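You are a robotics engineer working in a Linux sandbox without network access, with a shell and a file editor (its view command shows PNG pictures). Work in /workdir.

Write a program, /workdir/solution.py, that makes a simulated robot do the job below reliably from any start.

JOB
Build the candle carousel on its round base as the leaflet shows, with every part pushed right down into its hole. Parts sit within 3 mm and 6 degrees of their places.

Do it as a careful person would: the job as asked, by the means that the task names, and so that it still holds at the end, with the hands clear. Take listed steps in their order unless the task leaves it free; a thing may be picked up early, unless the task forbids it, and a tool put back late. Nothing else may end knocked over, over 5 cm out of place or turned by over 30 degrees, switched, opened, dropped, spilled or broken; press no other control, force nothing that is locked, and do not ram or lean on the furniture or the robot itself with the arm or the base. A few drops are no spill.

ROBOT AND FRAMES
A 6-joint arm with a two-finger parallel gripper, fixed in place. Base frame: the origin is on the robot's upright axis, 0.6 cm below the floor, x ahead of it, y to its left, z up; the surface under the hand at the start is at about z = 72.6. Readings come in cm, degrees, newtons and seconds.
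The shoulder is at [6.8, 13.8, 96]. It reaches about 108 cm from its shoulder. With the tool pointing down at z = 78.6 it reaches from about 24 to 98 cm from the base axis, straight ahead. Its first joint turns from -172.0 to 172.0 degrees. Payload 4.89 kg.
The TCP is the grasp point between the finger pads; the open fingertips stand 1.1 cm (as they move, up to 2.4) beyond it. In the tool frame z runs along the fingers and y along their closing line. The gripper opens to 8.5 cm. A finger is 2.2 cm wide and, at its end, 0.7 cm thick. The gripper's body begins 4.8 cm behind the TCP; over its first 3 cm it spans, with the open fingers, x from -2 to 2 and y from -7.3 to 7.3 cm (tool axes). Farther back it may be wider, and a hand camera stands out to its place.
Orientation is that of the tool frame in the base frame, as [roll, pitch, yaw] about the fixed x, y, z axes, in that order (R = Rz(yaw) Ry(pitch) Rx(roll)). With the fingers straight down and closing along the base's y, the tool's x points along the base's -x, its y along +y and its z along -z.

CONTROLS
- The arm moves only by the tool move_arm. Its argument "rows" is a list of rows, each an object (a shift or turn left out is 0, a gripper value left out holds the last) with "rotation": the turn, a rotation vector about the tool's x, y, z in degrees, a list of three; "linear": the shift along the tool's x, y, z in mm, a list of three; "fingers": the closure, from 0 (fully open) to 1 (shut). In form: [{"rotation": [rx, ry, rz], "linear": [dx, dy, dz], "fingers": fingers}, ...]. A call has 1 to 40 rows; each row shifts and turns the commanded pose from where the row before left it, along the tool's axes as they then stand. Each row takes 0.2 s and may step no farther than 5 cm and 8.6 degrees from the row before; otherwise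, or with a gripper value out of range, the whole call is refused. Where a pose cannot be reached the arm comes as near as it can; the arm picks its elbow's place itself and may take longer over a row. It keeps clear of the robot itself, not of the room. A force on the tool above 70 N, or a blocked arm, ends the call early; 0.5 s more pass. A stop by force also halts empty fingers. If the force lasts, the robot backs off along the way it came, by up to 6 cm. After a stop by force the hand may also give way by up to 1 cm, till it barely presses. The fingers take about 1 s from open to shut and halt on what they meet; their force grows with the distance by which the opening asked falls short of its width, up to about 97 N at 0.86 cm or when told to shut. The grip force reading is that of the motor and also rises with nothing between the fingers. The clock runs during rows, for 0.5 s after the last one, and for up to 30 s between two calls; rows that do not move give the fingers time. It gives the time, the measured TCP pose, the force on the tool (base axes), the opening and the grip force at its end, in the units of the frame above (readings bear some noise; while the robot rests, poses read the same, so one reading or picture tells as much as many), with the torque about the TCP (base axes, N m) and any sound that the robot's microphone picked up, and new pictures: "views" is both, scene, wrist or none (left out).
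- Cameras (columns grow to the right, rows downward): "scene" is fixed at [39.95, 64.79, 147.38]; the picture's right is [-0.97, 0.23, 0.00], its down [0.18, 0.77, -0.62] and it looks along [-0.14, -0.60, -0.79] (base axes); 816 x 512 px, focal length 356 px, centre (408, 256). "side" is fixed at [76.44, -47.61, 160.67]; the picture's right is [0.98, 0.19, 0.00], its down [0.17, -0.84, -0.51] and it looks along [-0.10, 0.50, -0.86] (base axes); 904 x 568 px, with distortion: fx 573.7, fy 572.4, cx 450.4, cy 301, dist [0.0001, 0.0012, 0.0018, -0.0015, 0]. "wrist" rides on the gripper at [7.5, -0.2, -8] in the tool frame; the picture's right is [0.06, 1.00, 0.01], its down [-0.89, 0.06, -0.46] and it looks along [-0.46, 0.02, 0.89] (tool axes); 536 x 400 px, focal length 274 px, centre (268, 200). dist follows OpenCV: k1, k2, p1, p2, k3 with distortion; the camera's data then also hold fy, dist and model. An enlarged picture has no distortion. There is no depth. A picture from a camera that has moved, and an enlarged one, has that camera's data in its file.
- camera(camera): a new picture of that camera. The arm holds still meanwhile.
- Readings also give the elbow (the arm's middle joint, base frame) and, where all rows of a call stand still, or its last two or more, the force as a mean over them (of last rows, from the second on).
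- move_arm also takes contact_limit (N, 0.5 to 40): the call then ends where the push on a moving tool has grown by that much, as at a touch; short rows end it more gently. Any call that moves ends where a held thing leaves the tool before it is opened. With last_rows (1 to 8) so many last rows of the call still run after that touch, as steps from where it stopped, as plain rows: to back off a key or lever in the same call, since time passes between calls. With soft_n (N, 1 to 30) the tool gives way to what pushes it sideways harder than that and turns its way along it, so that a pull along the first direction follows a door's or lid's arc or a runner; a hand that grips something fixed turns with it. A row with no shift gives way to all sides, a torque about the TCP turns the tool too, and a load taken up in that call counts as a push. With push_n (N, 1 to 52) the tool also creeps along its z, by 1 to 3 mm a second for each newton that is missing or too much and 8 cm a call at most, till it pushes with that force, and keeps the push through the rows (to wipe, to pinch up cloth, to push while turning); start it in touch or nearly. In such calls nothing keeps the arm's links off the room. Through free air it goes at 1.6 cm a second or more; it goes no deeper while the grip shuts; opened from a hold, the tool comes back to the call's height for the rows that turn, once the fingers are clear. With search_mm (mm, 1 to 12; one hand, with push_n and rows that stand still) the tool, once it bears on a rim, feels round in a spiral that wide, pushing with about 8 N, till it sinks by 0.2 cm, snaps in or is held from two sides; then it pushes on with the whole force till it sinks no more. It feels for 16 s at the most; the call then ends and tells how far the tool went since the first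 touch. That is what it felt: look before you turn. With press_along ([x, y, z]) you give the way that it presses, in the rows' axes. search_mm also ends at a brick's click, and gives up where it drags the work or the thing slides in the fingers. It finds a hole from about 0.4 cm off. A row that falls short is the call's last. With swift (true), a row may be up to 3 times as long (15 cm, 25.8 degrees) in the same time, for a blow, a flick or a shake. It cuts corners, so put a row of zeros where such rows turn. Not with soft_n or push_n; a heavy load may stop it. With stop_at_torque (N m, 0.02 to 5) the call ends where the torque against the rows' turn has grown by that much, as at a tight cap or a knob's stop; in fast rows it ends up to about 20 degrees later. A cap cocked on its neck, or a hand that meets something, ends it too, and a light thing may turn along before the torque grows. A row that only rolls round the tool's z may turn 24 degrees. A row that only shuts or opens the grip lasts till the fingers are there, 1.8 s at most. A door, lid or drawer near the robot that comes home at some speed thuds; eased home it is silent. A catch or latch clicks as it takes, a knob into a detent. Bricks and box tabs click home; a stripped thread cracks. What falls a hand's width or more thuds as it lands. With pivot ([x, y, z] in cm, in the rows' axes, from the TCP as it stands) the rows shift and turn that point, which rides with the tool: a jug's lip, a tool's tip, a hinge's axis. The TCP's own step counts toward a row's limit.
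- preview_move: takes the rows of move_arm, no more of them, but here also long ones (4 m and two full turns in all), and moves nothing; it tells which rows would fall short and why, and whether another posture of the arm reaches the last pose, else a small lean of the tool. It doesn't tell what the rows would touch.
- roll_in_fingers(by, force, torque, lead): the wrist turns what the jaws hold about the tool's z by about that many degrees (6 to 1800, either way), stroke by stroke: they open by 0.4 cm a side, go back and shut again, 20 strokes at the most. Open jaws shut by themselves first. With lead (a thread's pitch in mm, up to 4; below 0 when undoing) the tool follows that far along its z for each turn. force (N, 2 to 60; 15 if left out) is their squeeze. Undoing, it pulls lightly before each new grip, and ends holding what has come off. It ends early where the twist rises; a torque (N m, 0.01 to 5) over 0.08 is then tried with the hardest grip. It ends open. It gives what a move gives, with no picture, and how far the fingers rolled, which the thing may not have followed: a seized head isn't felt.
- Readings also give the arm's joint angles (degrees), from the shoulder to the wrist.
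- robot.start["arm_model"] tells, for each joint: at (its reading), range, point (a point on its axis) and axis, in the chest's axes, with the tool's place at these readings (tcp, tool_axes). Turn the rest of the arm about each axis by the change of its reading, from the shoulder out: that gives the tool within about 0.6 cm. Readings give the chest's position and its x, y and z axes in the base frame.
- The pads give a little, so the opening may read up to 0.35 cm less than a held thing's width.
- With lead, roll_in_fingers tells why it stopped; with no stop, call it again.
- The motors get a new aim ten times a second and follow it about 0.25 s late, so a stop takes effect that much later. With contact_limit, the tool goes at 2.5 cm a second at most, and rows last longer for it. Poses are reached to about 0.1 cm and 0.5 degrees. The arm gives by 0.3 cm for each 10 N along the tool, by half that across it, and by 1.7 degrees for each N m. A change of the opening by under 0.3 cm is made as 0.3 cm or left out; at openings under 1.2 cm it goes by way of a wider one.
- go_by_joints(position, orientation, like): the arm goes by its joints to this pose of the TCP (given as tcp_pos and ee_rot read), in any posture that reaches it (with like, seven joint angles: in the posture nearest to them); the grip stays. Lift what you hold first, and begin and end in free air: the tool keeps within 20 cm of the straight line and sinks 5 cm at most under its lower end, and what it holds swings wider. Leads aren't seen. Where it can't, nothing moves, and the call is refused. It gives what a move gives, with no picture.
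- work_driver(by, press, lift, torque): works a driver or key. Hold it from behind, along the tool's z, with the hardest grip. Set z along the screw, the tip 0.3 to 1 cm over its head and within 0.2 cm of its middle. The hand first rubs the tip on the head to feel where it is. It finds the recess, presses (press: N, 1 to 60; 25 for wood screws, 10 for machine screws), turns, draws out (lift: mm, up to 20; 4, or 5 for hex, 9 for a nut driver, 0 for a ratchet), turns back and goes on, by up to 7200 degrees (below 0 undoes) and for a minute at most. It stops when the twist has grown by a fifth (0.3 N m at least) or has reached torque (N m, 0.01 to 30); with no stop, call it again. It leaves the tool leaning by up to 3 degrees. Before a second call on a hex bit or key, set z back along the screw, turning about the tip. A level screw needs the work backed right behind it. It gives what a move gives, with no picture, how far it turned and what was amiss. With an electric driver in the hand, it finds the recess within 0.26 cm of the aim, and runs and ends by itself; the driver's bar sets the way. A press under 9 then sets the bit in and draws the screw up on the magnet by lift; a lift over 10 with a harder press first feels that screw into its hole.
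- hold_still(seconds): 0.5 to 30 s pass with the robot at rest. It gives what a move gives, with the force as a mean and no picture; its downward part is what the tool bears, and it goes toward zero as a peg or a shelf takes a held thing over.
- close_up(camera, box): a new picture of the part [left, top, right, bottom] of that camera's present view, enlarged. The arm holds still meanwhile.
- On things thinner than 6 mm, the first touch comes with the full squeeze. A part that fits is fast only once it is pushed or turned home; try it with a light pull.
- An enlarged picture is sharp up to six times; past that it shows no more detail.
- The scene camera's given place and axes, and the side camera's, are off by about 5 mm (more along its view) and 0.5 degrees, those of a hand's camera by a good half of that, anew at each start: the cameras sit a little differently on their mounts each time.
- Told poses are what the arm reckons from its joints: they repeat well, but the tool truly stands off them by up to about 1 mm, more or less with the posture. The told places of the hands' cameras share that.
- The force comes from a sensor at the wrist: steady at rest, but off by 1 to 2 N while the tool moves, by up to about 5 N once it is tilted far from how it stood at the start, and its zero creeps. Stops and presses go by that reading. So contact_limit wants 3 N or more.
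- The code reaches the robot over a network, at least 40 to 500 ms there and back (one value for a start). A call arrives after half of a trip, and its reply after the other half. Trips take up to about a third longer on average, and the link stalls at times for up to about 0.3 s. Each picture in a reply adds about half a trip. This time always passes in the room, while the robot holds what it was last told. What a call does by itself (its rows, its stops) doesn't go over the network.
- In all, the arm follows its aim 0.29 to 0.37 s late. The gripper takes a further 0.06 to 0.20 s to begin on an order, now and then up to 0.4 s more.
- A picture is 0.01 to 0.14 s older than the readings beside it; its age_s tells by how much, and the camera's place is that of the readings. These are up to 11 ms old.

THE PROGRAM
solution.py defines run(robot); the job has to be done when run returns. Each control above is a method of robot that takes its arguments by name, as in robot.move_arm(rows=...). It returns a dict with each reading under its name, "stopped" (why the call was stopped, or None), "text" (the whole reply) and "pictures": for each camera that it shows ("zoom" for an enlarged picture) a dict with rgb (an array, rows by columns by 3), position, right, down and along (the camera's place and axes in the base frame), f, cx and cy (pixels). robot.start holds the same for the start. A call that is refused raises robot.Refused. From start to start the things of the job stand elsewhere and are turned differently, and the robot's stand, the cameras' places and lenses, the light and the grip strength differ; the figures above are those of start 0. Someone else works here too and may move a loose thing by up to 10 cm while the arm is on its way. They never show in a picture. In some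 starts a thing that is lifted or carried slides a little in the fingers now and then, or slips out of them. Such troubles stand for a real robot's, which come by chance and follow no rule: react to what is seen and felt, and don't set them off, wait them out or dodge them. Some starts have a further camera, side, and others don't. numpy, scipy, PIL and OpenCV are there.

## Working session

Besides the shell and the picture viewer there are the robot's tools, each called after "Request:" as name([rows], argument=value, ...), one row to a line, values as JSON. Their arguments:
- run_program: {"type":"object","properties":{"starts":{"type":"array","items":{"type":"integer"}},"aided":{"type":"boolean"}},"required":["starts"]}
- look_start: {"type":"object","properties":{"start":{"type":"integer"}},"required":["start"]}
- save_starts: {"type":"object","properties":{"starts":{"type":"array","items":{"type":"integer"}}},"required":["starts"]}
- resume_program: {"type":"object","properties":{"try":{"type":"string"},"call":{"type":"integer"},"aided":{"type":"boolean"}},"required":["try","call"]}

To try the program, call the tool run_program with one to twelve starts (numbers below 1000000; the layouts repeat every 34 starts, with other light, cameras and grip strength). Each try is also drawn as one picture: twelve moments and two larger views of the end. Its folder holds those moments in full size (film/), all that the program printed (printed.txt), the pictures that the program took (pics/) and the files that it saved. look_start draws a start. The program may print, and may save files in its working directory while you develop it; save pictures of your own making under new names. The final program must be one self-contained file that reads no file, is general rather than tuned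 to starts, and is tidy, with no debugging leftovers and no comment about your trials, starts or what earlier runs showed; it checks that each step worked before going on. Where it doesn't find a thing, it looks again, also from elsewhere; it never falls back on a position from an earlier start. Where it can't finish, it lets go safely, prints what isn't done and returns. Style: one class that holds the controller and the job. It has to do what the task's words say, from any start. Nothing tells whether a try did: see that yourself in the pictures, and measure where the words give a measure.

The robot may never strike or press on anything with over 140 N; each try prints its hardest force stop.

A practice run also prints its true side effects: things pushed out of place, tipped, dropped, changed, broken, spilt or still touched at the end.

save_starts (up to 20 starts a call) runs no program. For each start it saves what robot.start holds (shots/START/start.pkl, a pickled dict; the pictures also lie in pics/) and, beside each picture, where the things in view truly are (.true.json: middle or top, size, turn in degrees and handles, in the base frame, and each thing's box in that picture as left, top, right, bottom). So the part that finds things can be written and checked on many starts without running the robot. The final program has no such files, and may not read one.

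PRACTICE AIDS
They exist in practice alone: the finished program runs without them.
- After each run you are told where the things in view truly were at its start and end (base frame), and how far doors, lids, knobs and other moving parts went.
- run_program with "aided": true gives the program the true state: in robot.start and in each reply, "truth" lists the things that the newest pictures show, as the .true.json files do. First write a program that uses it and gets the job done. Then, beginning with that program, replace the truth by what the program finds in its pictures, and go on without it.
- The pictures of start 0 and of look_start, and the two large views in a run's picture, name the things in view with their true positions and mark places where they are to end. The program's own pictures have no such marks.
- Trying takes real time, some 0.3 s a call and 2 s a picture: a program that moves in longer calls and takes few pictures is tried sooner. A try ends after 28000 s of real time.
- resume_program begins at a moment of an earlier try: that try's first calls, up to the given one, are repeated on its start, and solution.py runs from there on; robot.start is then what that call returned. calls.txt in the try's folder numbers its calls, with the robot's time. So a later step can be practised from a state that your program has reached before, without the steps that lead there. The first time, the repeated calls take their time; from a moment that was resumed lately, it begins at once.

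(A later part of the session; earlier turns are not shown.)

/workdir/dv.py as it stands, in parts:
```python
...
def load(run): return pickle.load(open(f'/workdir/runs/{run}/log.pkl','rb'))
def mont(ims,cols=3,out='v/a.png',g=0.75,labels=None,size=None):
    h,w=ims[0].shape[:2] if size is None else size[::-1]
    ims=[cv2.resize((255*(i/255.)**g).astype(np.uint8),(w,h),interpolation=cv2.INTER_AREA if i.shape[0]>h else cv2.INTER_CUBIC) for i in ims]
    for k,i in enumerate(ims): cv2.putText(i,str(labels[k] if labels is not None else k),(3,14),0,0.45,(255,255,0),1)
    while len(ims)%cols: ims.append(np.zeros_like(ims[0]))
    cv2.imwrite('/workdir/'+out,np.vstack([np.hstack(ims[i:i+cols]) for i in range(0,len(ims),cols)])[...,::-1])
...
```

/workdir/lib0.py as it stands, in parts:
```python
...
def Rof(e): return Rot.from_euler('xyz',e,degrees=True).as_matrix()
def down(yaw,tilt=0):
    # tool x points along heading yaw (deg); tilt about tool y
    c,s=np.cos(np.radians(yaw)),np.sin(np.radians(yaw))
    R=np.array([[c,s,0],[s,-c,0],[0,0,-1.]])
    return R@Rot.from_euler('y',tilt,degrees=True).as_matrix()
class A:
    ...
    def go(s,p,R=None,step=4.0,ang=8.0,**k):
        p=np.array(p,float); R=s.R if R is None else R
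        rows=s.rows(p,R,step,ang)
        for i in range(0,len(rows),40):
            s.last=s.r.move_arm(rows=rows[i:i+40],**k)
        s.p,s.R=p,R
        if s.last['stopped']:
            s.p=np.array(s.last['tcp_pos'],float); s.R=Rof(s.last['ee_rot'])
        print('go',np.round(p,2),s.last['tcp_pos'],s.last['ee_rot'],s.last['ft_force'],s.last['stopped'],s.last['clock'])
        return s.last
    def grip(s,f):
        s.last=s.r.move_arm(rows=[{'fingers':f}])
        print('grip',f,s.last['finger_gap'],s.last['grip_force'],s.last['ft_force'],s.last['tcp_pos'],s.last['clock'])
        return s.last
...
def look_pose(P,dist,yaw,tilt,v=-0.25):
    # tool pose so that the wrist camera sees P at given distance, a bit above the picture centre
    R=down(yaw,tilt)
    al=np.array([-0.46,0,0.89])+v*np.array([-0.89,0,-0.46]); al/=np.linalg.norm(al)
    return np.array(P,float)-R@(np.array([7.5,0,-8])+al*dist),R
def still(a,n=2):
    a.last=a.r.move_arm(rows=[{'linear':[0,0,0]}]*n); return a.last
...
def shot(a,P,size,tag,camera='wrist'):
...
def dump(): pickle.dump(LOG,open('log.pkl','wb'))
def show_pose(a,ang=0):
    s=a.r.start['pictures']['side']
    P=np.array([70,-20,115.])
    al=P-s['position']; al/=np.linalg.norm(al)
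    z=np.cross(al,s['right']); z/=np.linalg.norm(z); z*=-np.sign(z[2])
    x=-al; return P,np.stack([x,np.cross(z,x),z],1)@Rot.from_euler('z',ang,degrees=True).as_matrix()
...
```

View /workdir/v/a.png

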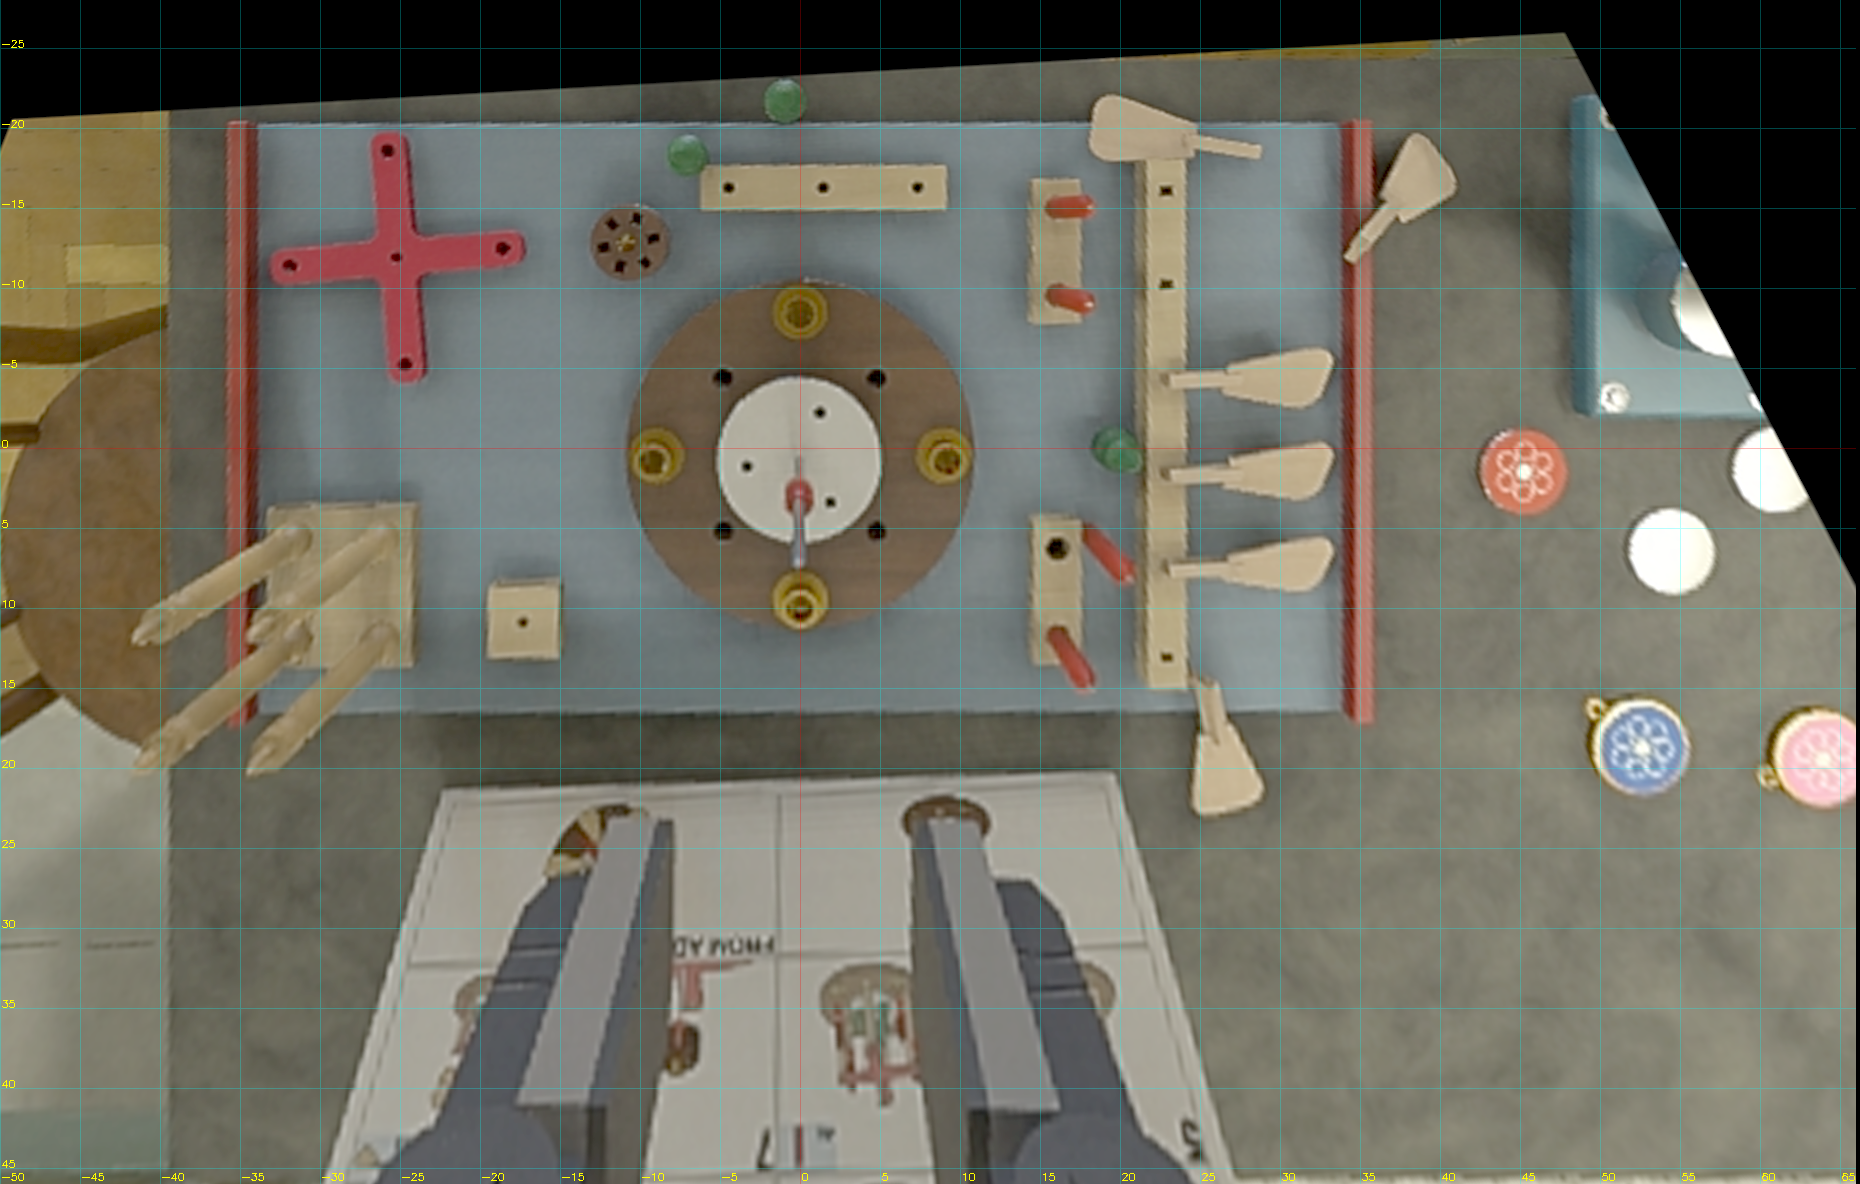

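View /workdir/v/b.png

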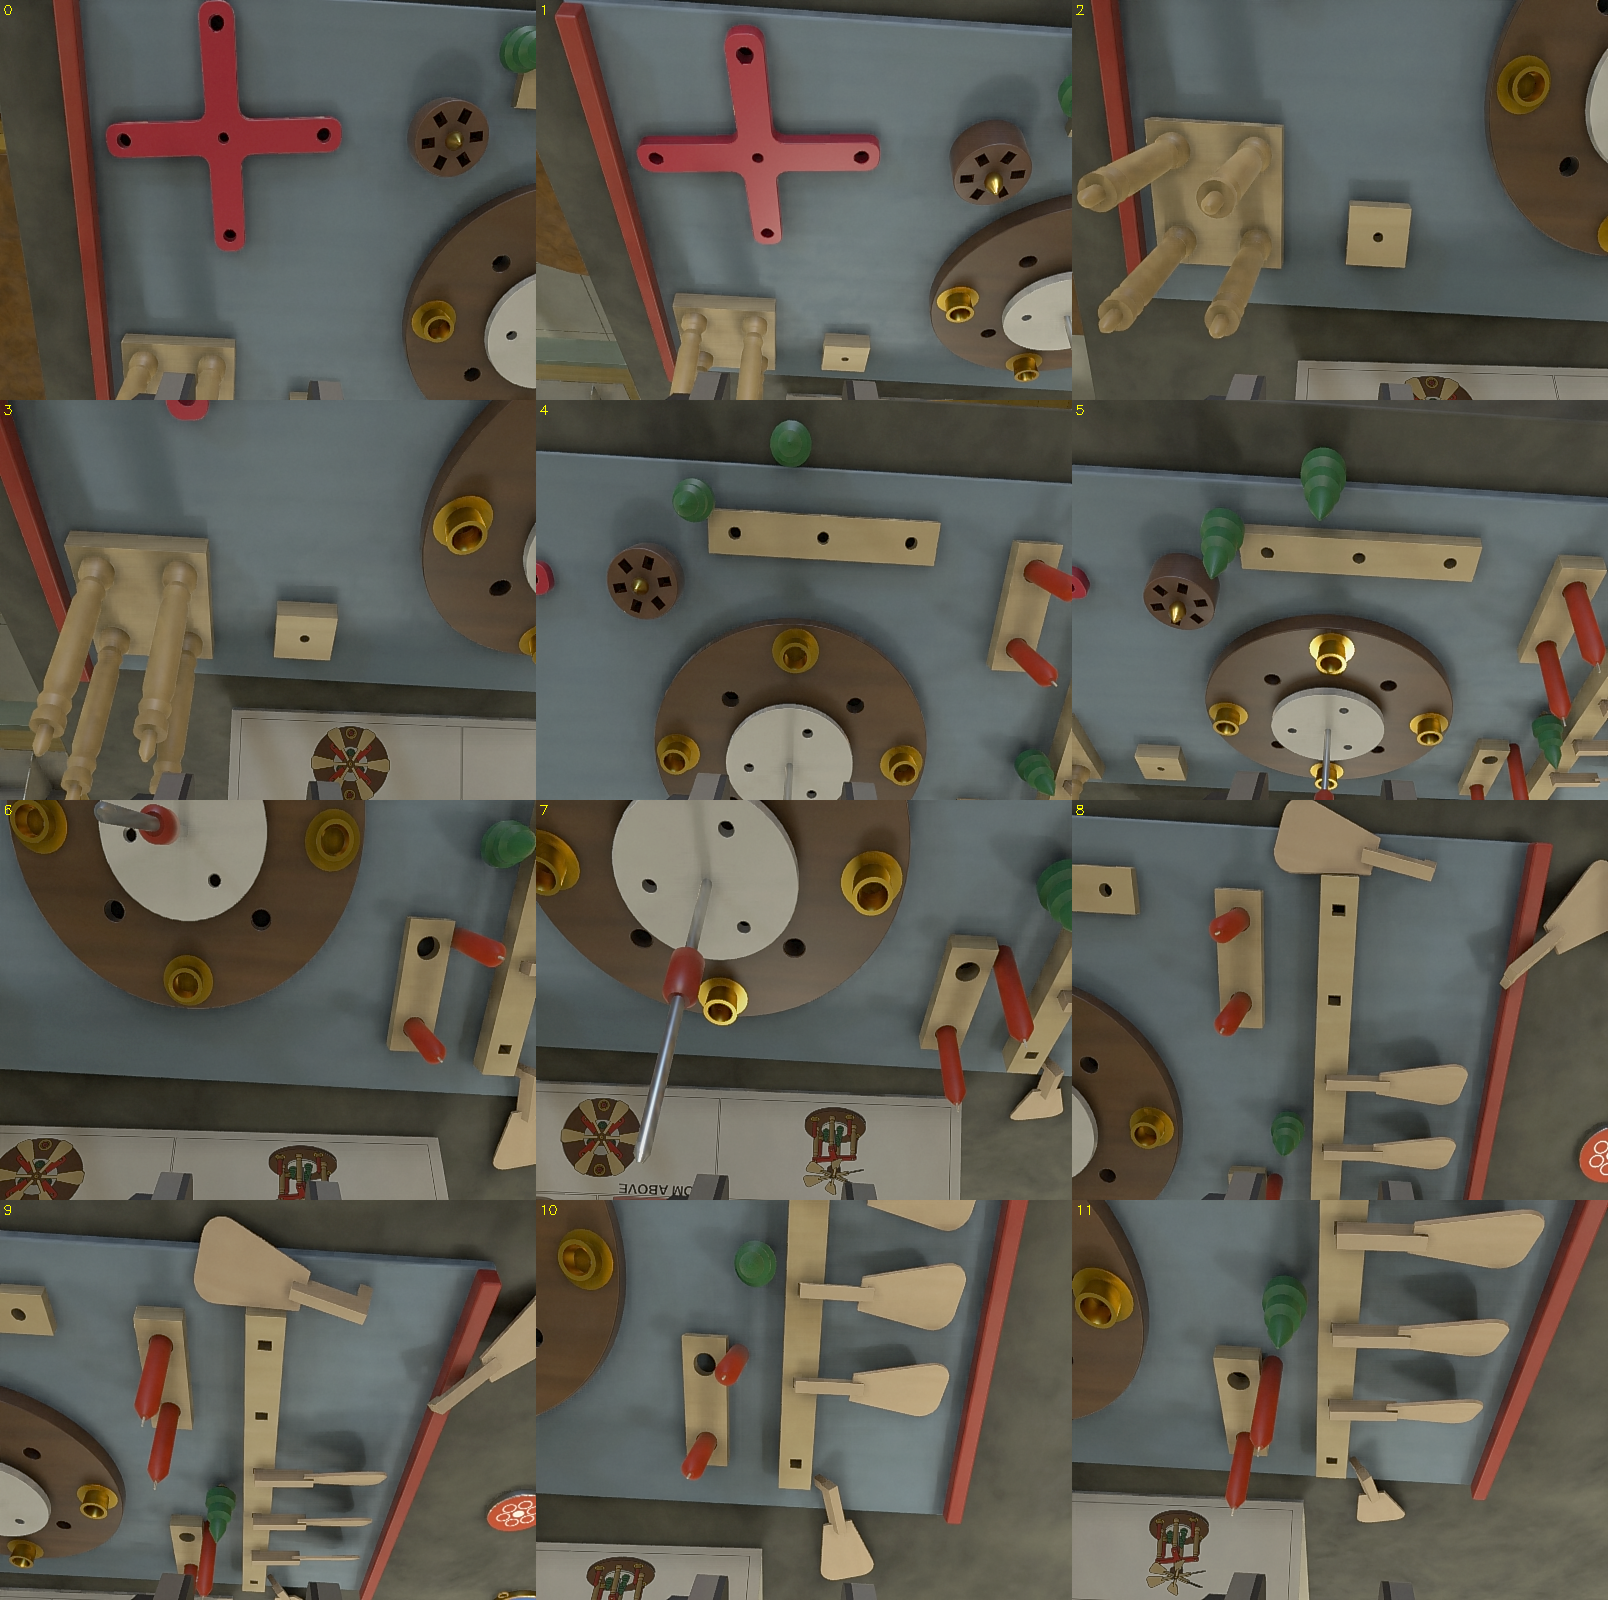

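```bash
cd /workdir; python3 - <<'E'
s=open('lib0.py').read()
s=s.replace("        p=np.array(p,float); R=s.R if R is None else R\n","        p=np.array(p,float); R=s.R if R is None else R\n        s.p=np.array(s.last['tcp_pos'],float); s.R=Rof(s.last['ee_rot'])\n")
open('lib0.py','w').write(s)
E
cat lib0.py > solution.py; cat >> solution.py <<'E'
def run(robot):
    a=A(robot)
    B=np.array([69.65,4.65,73.4]); al=np.radians(31.5); ex=np.array([np.cos(al),np.sin(al),0]); ey=np.array([-ex[1],ex[0],0]); ez=np.array([0,0,1.])
    def look(Q,size,tag,views,dist=32):
        for yaw,tilt in views:
            p,R=look_pose(Q,dist,yaw,tilt); a.go(p,R); still(a); shot(a,Q,size,tag)
    look(B-4.3*ex+27*ey+2*ez,10,'vane',[(211,0),(211,-35),(211,35),(121,-30),(301,-20)])
    look(B-19*ex+23*ey+ez,10,'vane2',[(301,-30),(211,-50),(211,40),(121,-35)])
    look(np.array([51.7,-7.5,75.5]),7,'tree',[(150,-50),(211,-60),(260,-55)])
    look(np.array([63.9,-10.9,75.5]),6,'hub',[(260,-55),(211,-30),(211,0)])
    look(np.array([72.3,-22.8,74]),17,'cross',[(211,0),(180,-40),(270,-30)])
    look(np.array([87.1,-14.4,86.5]),7,'pillar',[(180,-60),(150,-50)],24)
    look(np.array([87.1,-14.4,82]),16,'pillarall',[(180,-50),(130,-40)],30)
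    look(np.array([87,-4.5,83.5]),20,'tt',[(130,-40),(180,-50),(180,-15)],35)
    look(np.array([87,-4.5,91.5]),5,'tttip',[(150,-60)],24)
    look(np.array([48.7,10.1,77.3]),9,'candle',[(211,-40),(260,-55)])
    a.go([55,5,110],down(211))
    Q=B-4.35*ex+24*ey; R0=down(301.5); a.grip(0.7); z=73.4+1.6+2.4
    a.go([*Q[:2],100],R0); a.go([*Q[:2],z+2],R0)
    for i in range(3): a.go([*Q[:2],z+2],R0)
    for d in (0.02,0.04,0.06,0.04,0.02,0): a.go([Q[0]+d,Q[1]+d,z+2+d],R0)
    a.go([*Q[:2],z],R0,step=1); a.grip(1); a.go([*Q[:2],z+4],R0,step=1); still(a); shot(a,Q+3*ey+6*ez,11,'vanew'); a.go([*Q[:2],110],R0)
    for ang in (90,0):
        P,R=show_pose(a,ang); a.go(P-R@[-3,0,2],R); still(a); shot(a,P,8,'vane%d'%ang,'side')
    a.go([55,5,115],down(211))
    for yaw,tilt,pos in [(211,-40,B-25*ex+35*ez),(301,-45,B-15*ex+5*ey+40*ez),(301,-45,B+10*ex+5*ey+35*ez),(121,-40,B-10*ex-5*ey+40*ez),(121,-40,B+12*ex-5*ey+35*ez)]:
        a.go(pos,down(yaw,tilt)); still(a); shot(a,pos+down(yaw,tilt)[:,2]*30,300,'env')
    dump()
E
```

```text
(no output)
```

Request:
run_program(starts=[0], aided=true)

```text
start 0: the program ran to its end; ended at 145 s after 125 calls; force stops 0; side effects: carousel vane is still touched; picture: runs/010_start0/film.png
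truly, at the start (base frame, cm): carousel turntable middle [87.0, -4.5, 83.5], turned -84.0 degrees; small turned tree middle [57.7, -10.7, 76.4], turned -114.0 degrees; small turned tree middle [51.7, -7.5, 75.5], turned -85.0 degrees; small turned tree middle [59.4, 20.5, 76.4], turned 138.0 degrees; turned pillar middle [87.1, -14.4, 81.5], turned -59.0 degrees; turned pillar middle [92.3, -11.3, 81.5], turned 90.0 degrees; turned pillar middle [89.9, -19.0, 81.5], turned -59.0 degrees; turned pillar middle [95.1, -15.8, 81.5], turned 125.0 degrees; carousel cross middle [72.3, -22.8, 73.9], turned 36.0 degrees; thin candle middle [48.7, 10.1, 77.3], turned 103.0 degrees; thin candle middle [53.2, 12.9, 77.3], turned -16.0 degrees; thin candle middle [64.7, 22.5, 77.3], turned 4.0 degrees; thin candle middle [70.9, 23.7, 77.3], turned 76.0 degrees; vane hub middle [63.9, -10.9, 75.5], turned 132.0 degrees; wooden vane middle [41.2, 14.1, 74.2], turned -69.0 degrees; wooden vane middle [37.4, 27.9, 74.5], turned 159.0 degrees
truly, at the end (base frame, cm): carousel turntable middle [87.1, -4.5, 83.5], turned -84.0 degrees; small turned tree middle [57.7, -10.6, 76.4], turned -115.0 degrees; small turned tree middle [51.7, -7.5, 75.5], turned -85.0 degrees; small turned tree middle [59.5, 20.6, 76.4], turned 138.0 degrees; turned pillar middle [87.1, -14.4, 81.5], turned -59.0 degrees; turned pillar middle [92.3, -11.3, 81.5], turned 90.0 degrees; turned pillar middle [89.9, -19.0, 81.5], turned -59.0 degrees; turned pillar middle [95.1, -15.8, 81.5], turned 125.0 degrees; carousel cross middle [72.3, -22.8, 73.9], turned 36.0 degrees; thin candle middle [48.8, 10.2, 77.3], turned 103.0 degrees; thin candle middle [53.3, 13.0, 77.3], turned -16.0 degrees; thin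 candle middle [64.9, 22.5, 77.3], turned 4.0 degrees; thin candle middle [71.1, 23.8, 77.3], turned 76.0 degrees; vane hub middle [64.0, -10.8, 75.5], turned 132.0 degrees; wooden vane middle [41.3, 14.2, 74.2], turned -69.0 degrees; wooden vane middle [37.5, 27.9, 74.5], turned 159.0 degrees
49 95.12] [36.02, 2.46, 95.21] [-179.8, 39.9, -149.0] [-0.3, -0.2, -2.9] None 86.4
go [45.42 -8.49 90.69] [45.47, -8.53, 90.67] [179.9, 54.9, -100.0] [-2.5, 1.1, -3.8] None 89.8
go [ 55.   5. 110.] [54.96, 5.02, 110.0] [-179.7, -0.1, -148.7] [0.4, 0.0, -1.0] None 93.8
grip 0.7 2.56 0.1 [0.5, 0.4, -0.8] [54.96, 5.04, 110.01] 95.5
go [ 53.4   22.84 100.  ] [53.41, 22.92, 100.1] [179.8, 0.2, -58.4] [-0.1, -0.3, -0.5] None 98.6
go [53.4  22.84 79.4 ] [53.38, 22.83, 79.45] [-180.0, 0.0, -58.6] [-0.5, 0.1, -0.2] None 100.7
go [53.4  22.84 79.4 ] [53.4, 22.94, 79.36] [-179.9, -0.1, -58.5] [0.0, 0.0, 0.1] None 101.6
go [53.4  22.84 79.4 ] [53.5, 22.81, 79.34] [-179.9, 0.0, -58.6] [0.2, -0.1, -0.5] None 102.5
go [53.4  22.84 79.4 ] [53.4, 22.82, 79.44] [-179.9, 0.0, -58.5] [0.0, 0.2, -0.1] None 103.5
go [53.42 22.86 79.42] [53.4, 22.82, 79.45] [-179.9, 0.0, -58.6] [0.1, 0.4, 0.2] None 104.4
go [53.44 22.88 79.44] [53.41, 22.94, 79.45] [179.7, 0.3, -58.5] [-0.1, 0.2, 0.4] None 105.3
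go [53.46 22.9  79.46] [53.48, 22.83, 79.46] [-179.9, -0.1, -58.5] [1.0, 0.1, -0.3] None 106.2
go [53.44 22.88 79.44] [53.47, 22.84, 79.45] [180.0, 0.0, -58.5] [0.9, 0.0, -0.2] None 107.1
go [53.42 22.86 79.42] [53.38, 22.9, 79.46] [-179.9, 0.0, -58.5] [0.3, 0.1, -0.2] None 108.1
go [53.4  22.84 79.4 ] [53.38, 22.88, 79.36] [-179.9, 0.0, -58.5] [0.2, -0.5, -0.6] None 109.0
go [53.4  22.84 77.4 ] [53.4, 22.91, 77.94] [180.0, -0.2, -58.6] [-3.4, 3.3, 16.4] None 110.1
grip 1 0.8 69.6 [-3.9, -2.2, 2.5] [53.18, 22.71, 77.99] 111.7
go [53.4  22.84 81.4 ] [53.53, 22.96, 81.38] [-179.7, 0.0, -58.5] [-0.1, 0.7, -0.6] None 113.2
go [ 53.4   22.84 110.  ] [53.38, 22.78, 110.06] [-179.7, 0.0, -58.5] [0.8, -0.3, -0.6] None 116.8
go [ 66.73 -18.94 116.1 ] [66.94, -18.89, 116.1] [-121.8, -1.1, -167.9] [3.3, 2.6, 0.7] None 120.5
go [ 70.03 -19.87 118.6 ] [70.01, -19.76, 118.64] [179.0, -58.3, -77.2] [2.8, 2.5, 0.5] None 124.9
go [ 55.   5. 115.] [55.06, 5.0, 114.89] [-179.9, 0.1, -148.9] [0.4, 0.1, -0.5] None 129.3
go [ 48.33  -8.41 108.4 ] [48.33, -8.42, 108.48] [-179.7, 40.1, -148.9] [0.1, 0.5, -2.3] None 131.0
go [ 54.25   1.08 113.4 ] [54.15, 1.05, 113.36] [-180.0, 44.9, -59.0] [-2.1, 1.5, -2.5] None 135.4
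go [ 75.56  14.14 108.4 ] [75.46, 14.23, 108.45] [-179.8, 45.1, -58.7] [-3.5, 1.7, -2.1] None 139.0
go [ 63.74  -4.84 113.4 ] [73.83, 11.59, 109.01] [-178.5, 44.8, -34.2] [-1.8, 2.9, -1.7] None 141.7
go [ 82.49   6.66 108.4 ] [73.8, 11.6, 109.03] [-178.4, 44.7, -33.7] [-2.2, 2.0, -1.4] None 143.9
```

```bash
cd /workdir; python3 -c "
from dv import *
A=load('010_start0')
mont([a['pic']['rgb'] for a in A[:12]],labels=[(i,a['tag']) for i,a in enumerate(A)][:12])
mont([a['pic']['rgb'] for a in A[12:24]],labels=[(i,a['tag']) for i,a in enumerate(A)][12:24],out='v/b.png')
mont([a['pic']['rgb'] for a in A[24:36]],labels=[(i,a['tag']) for i,a in enumerate(A)][24:36],out='v/c.png')
"
```

```text
(no output)
```

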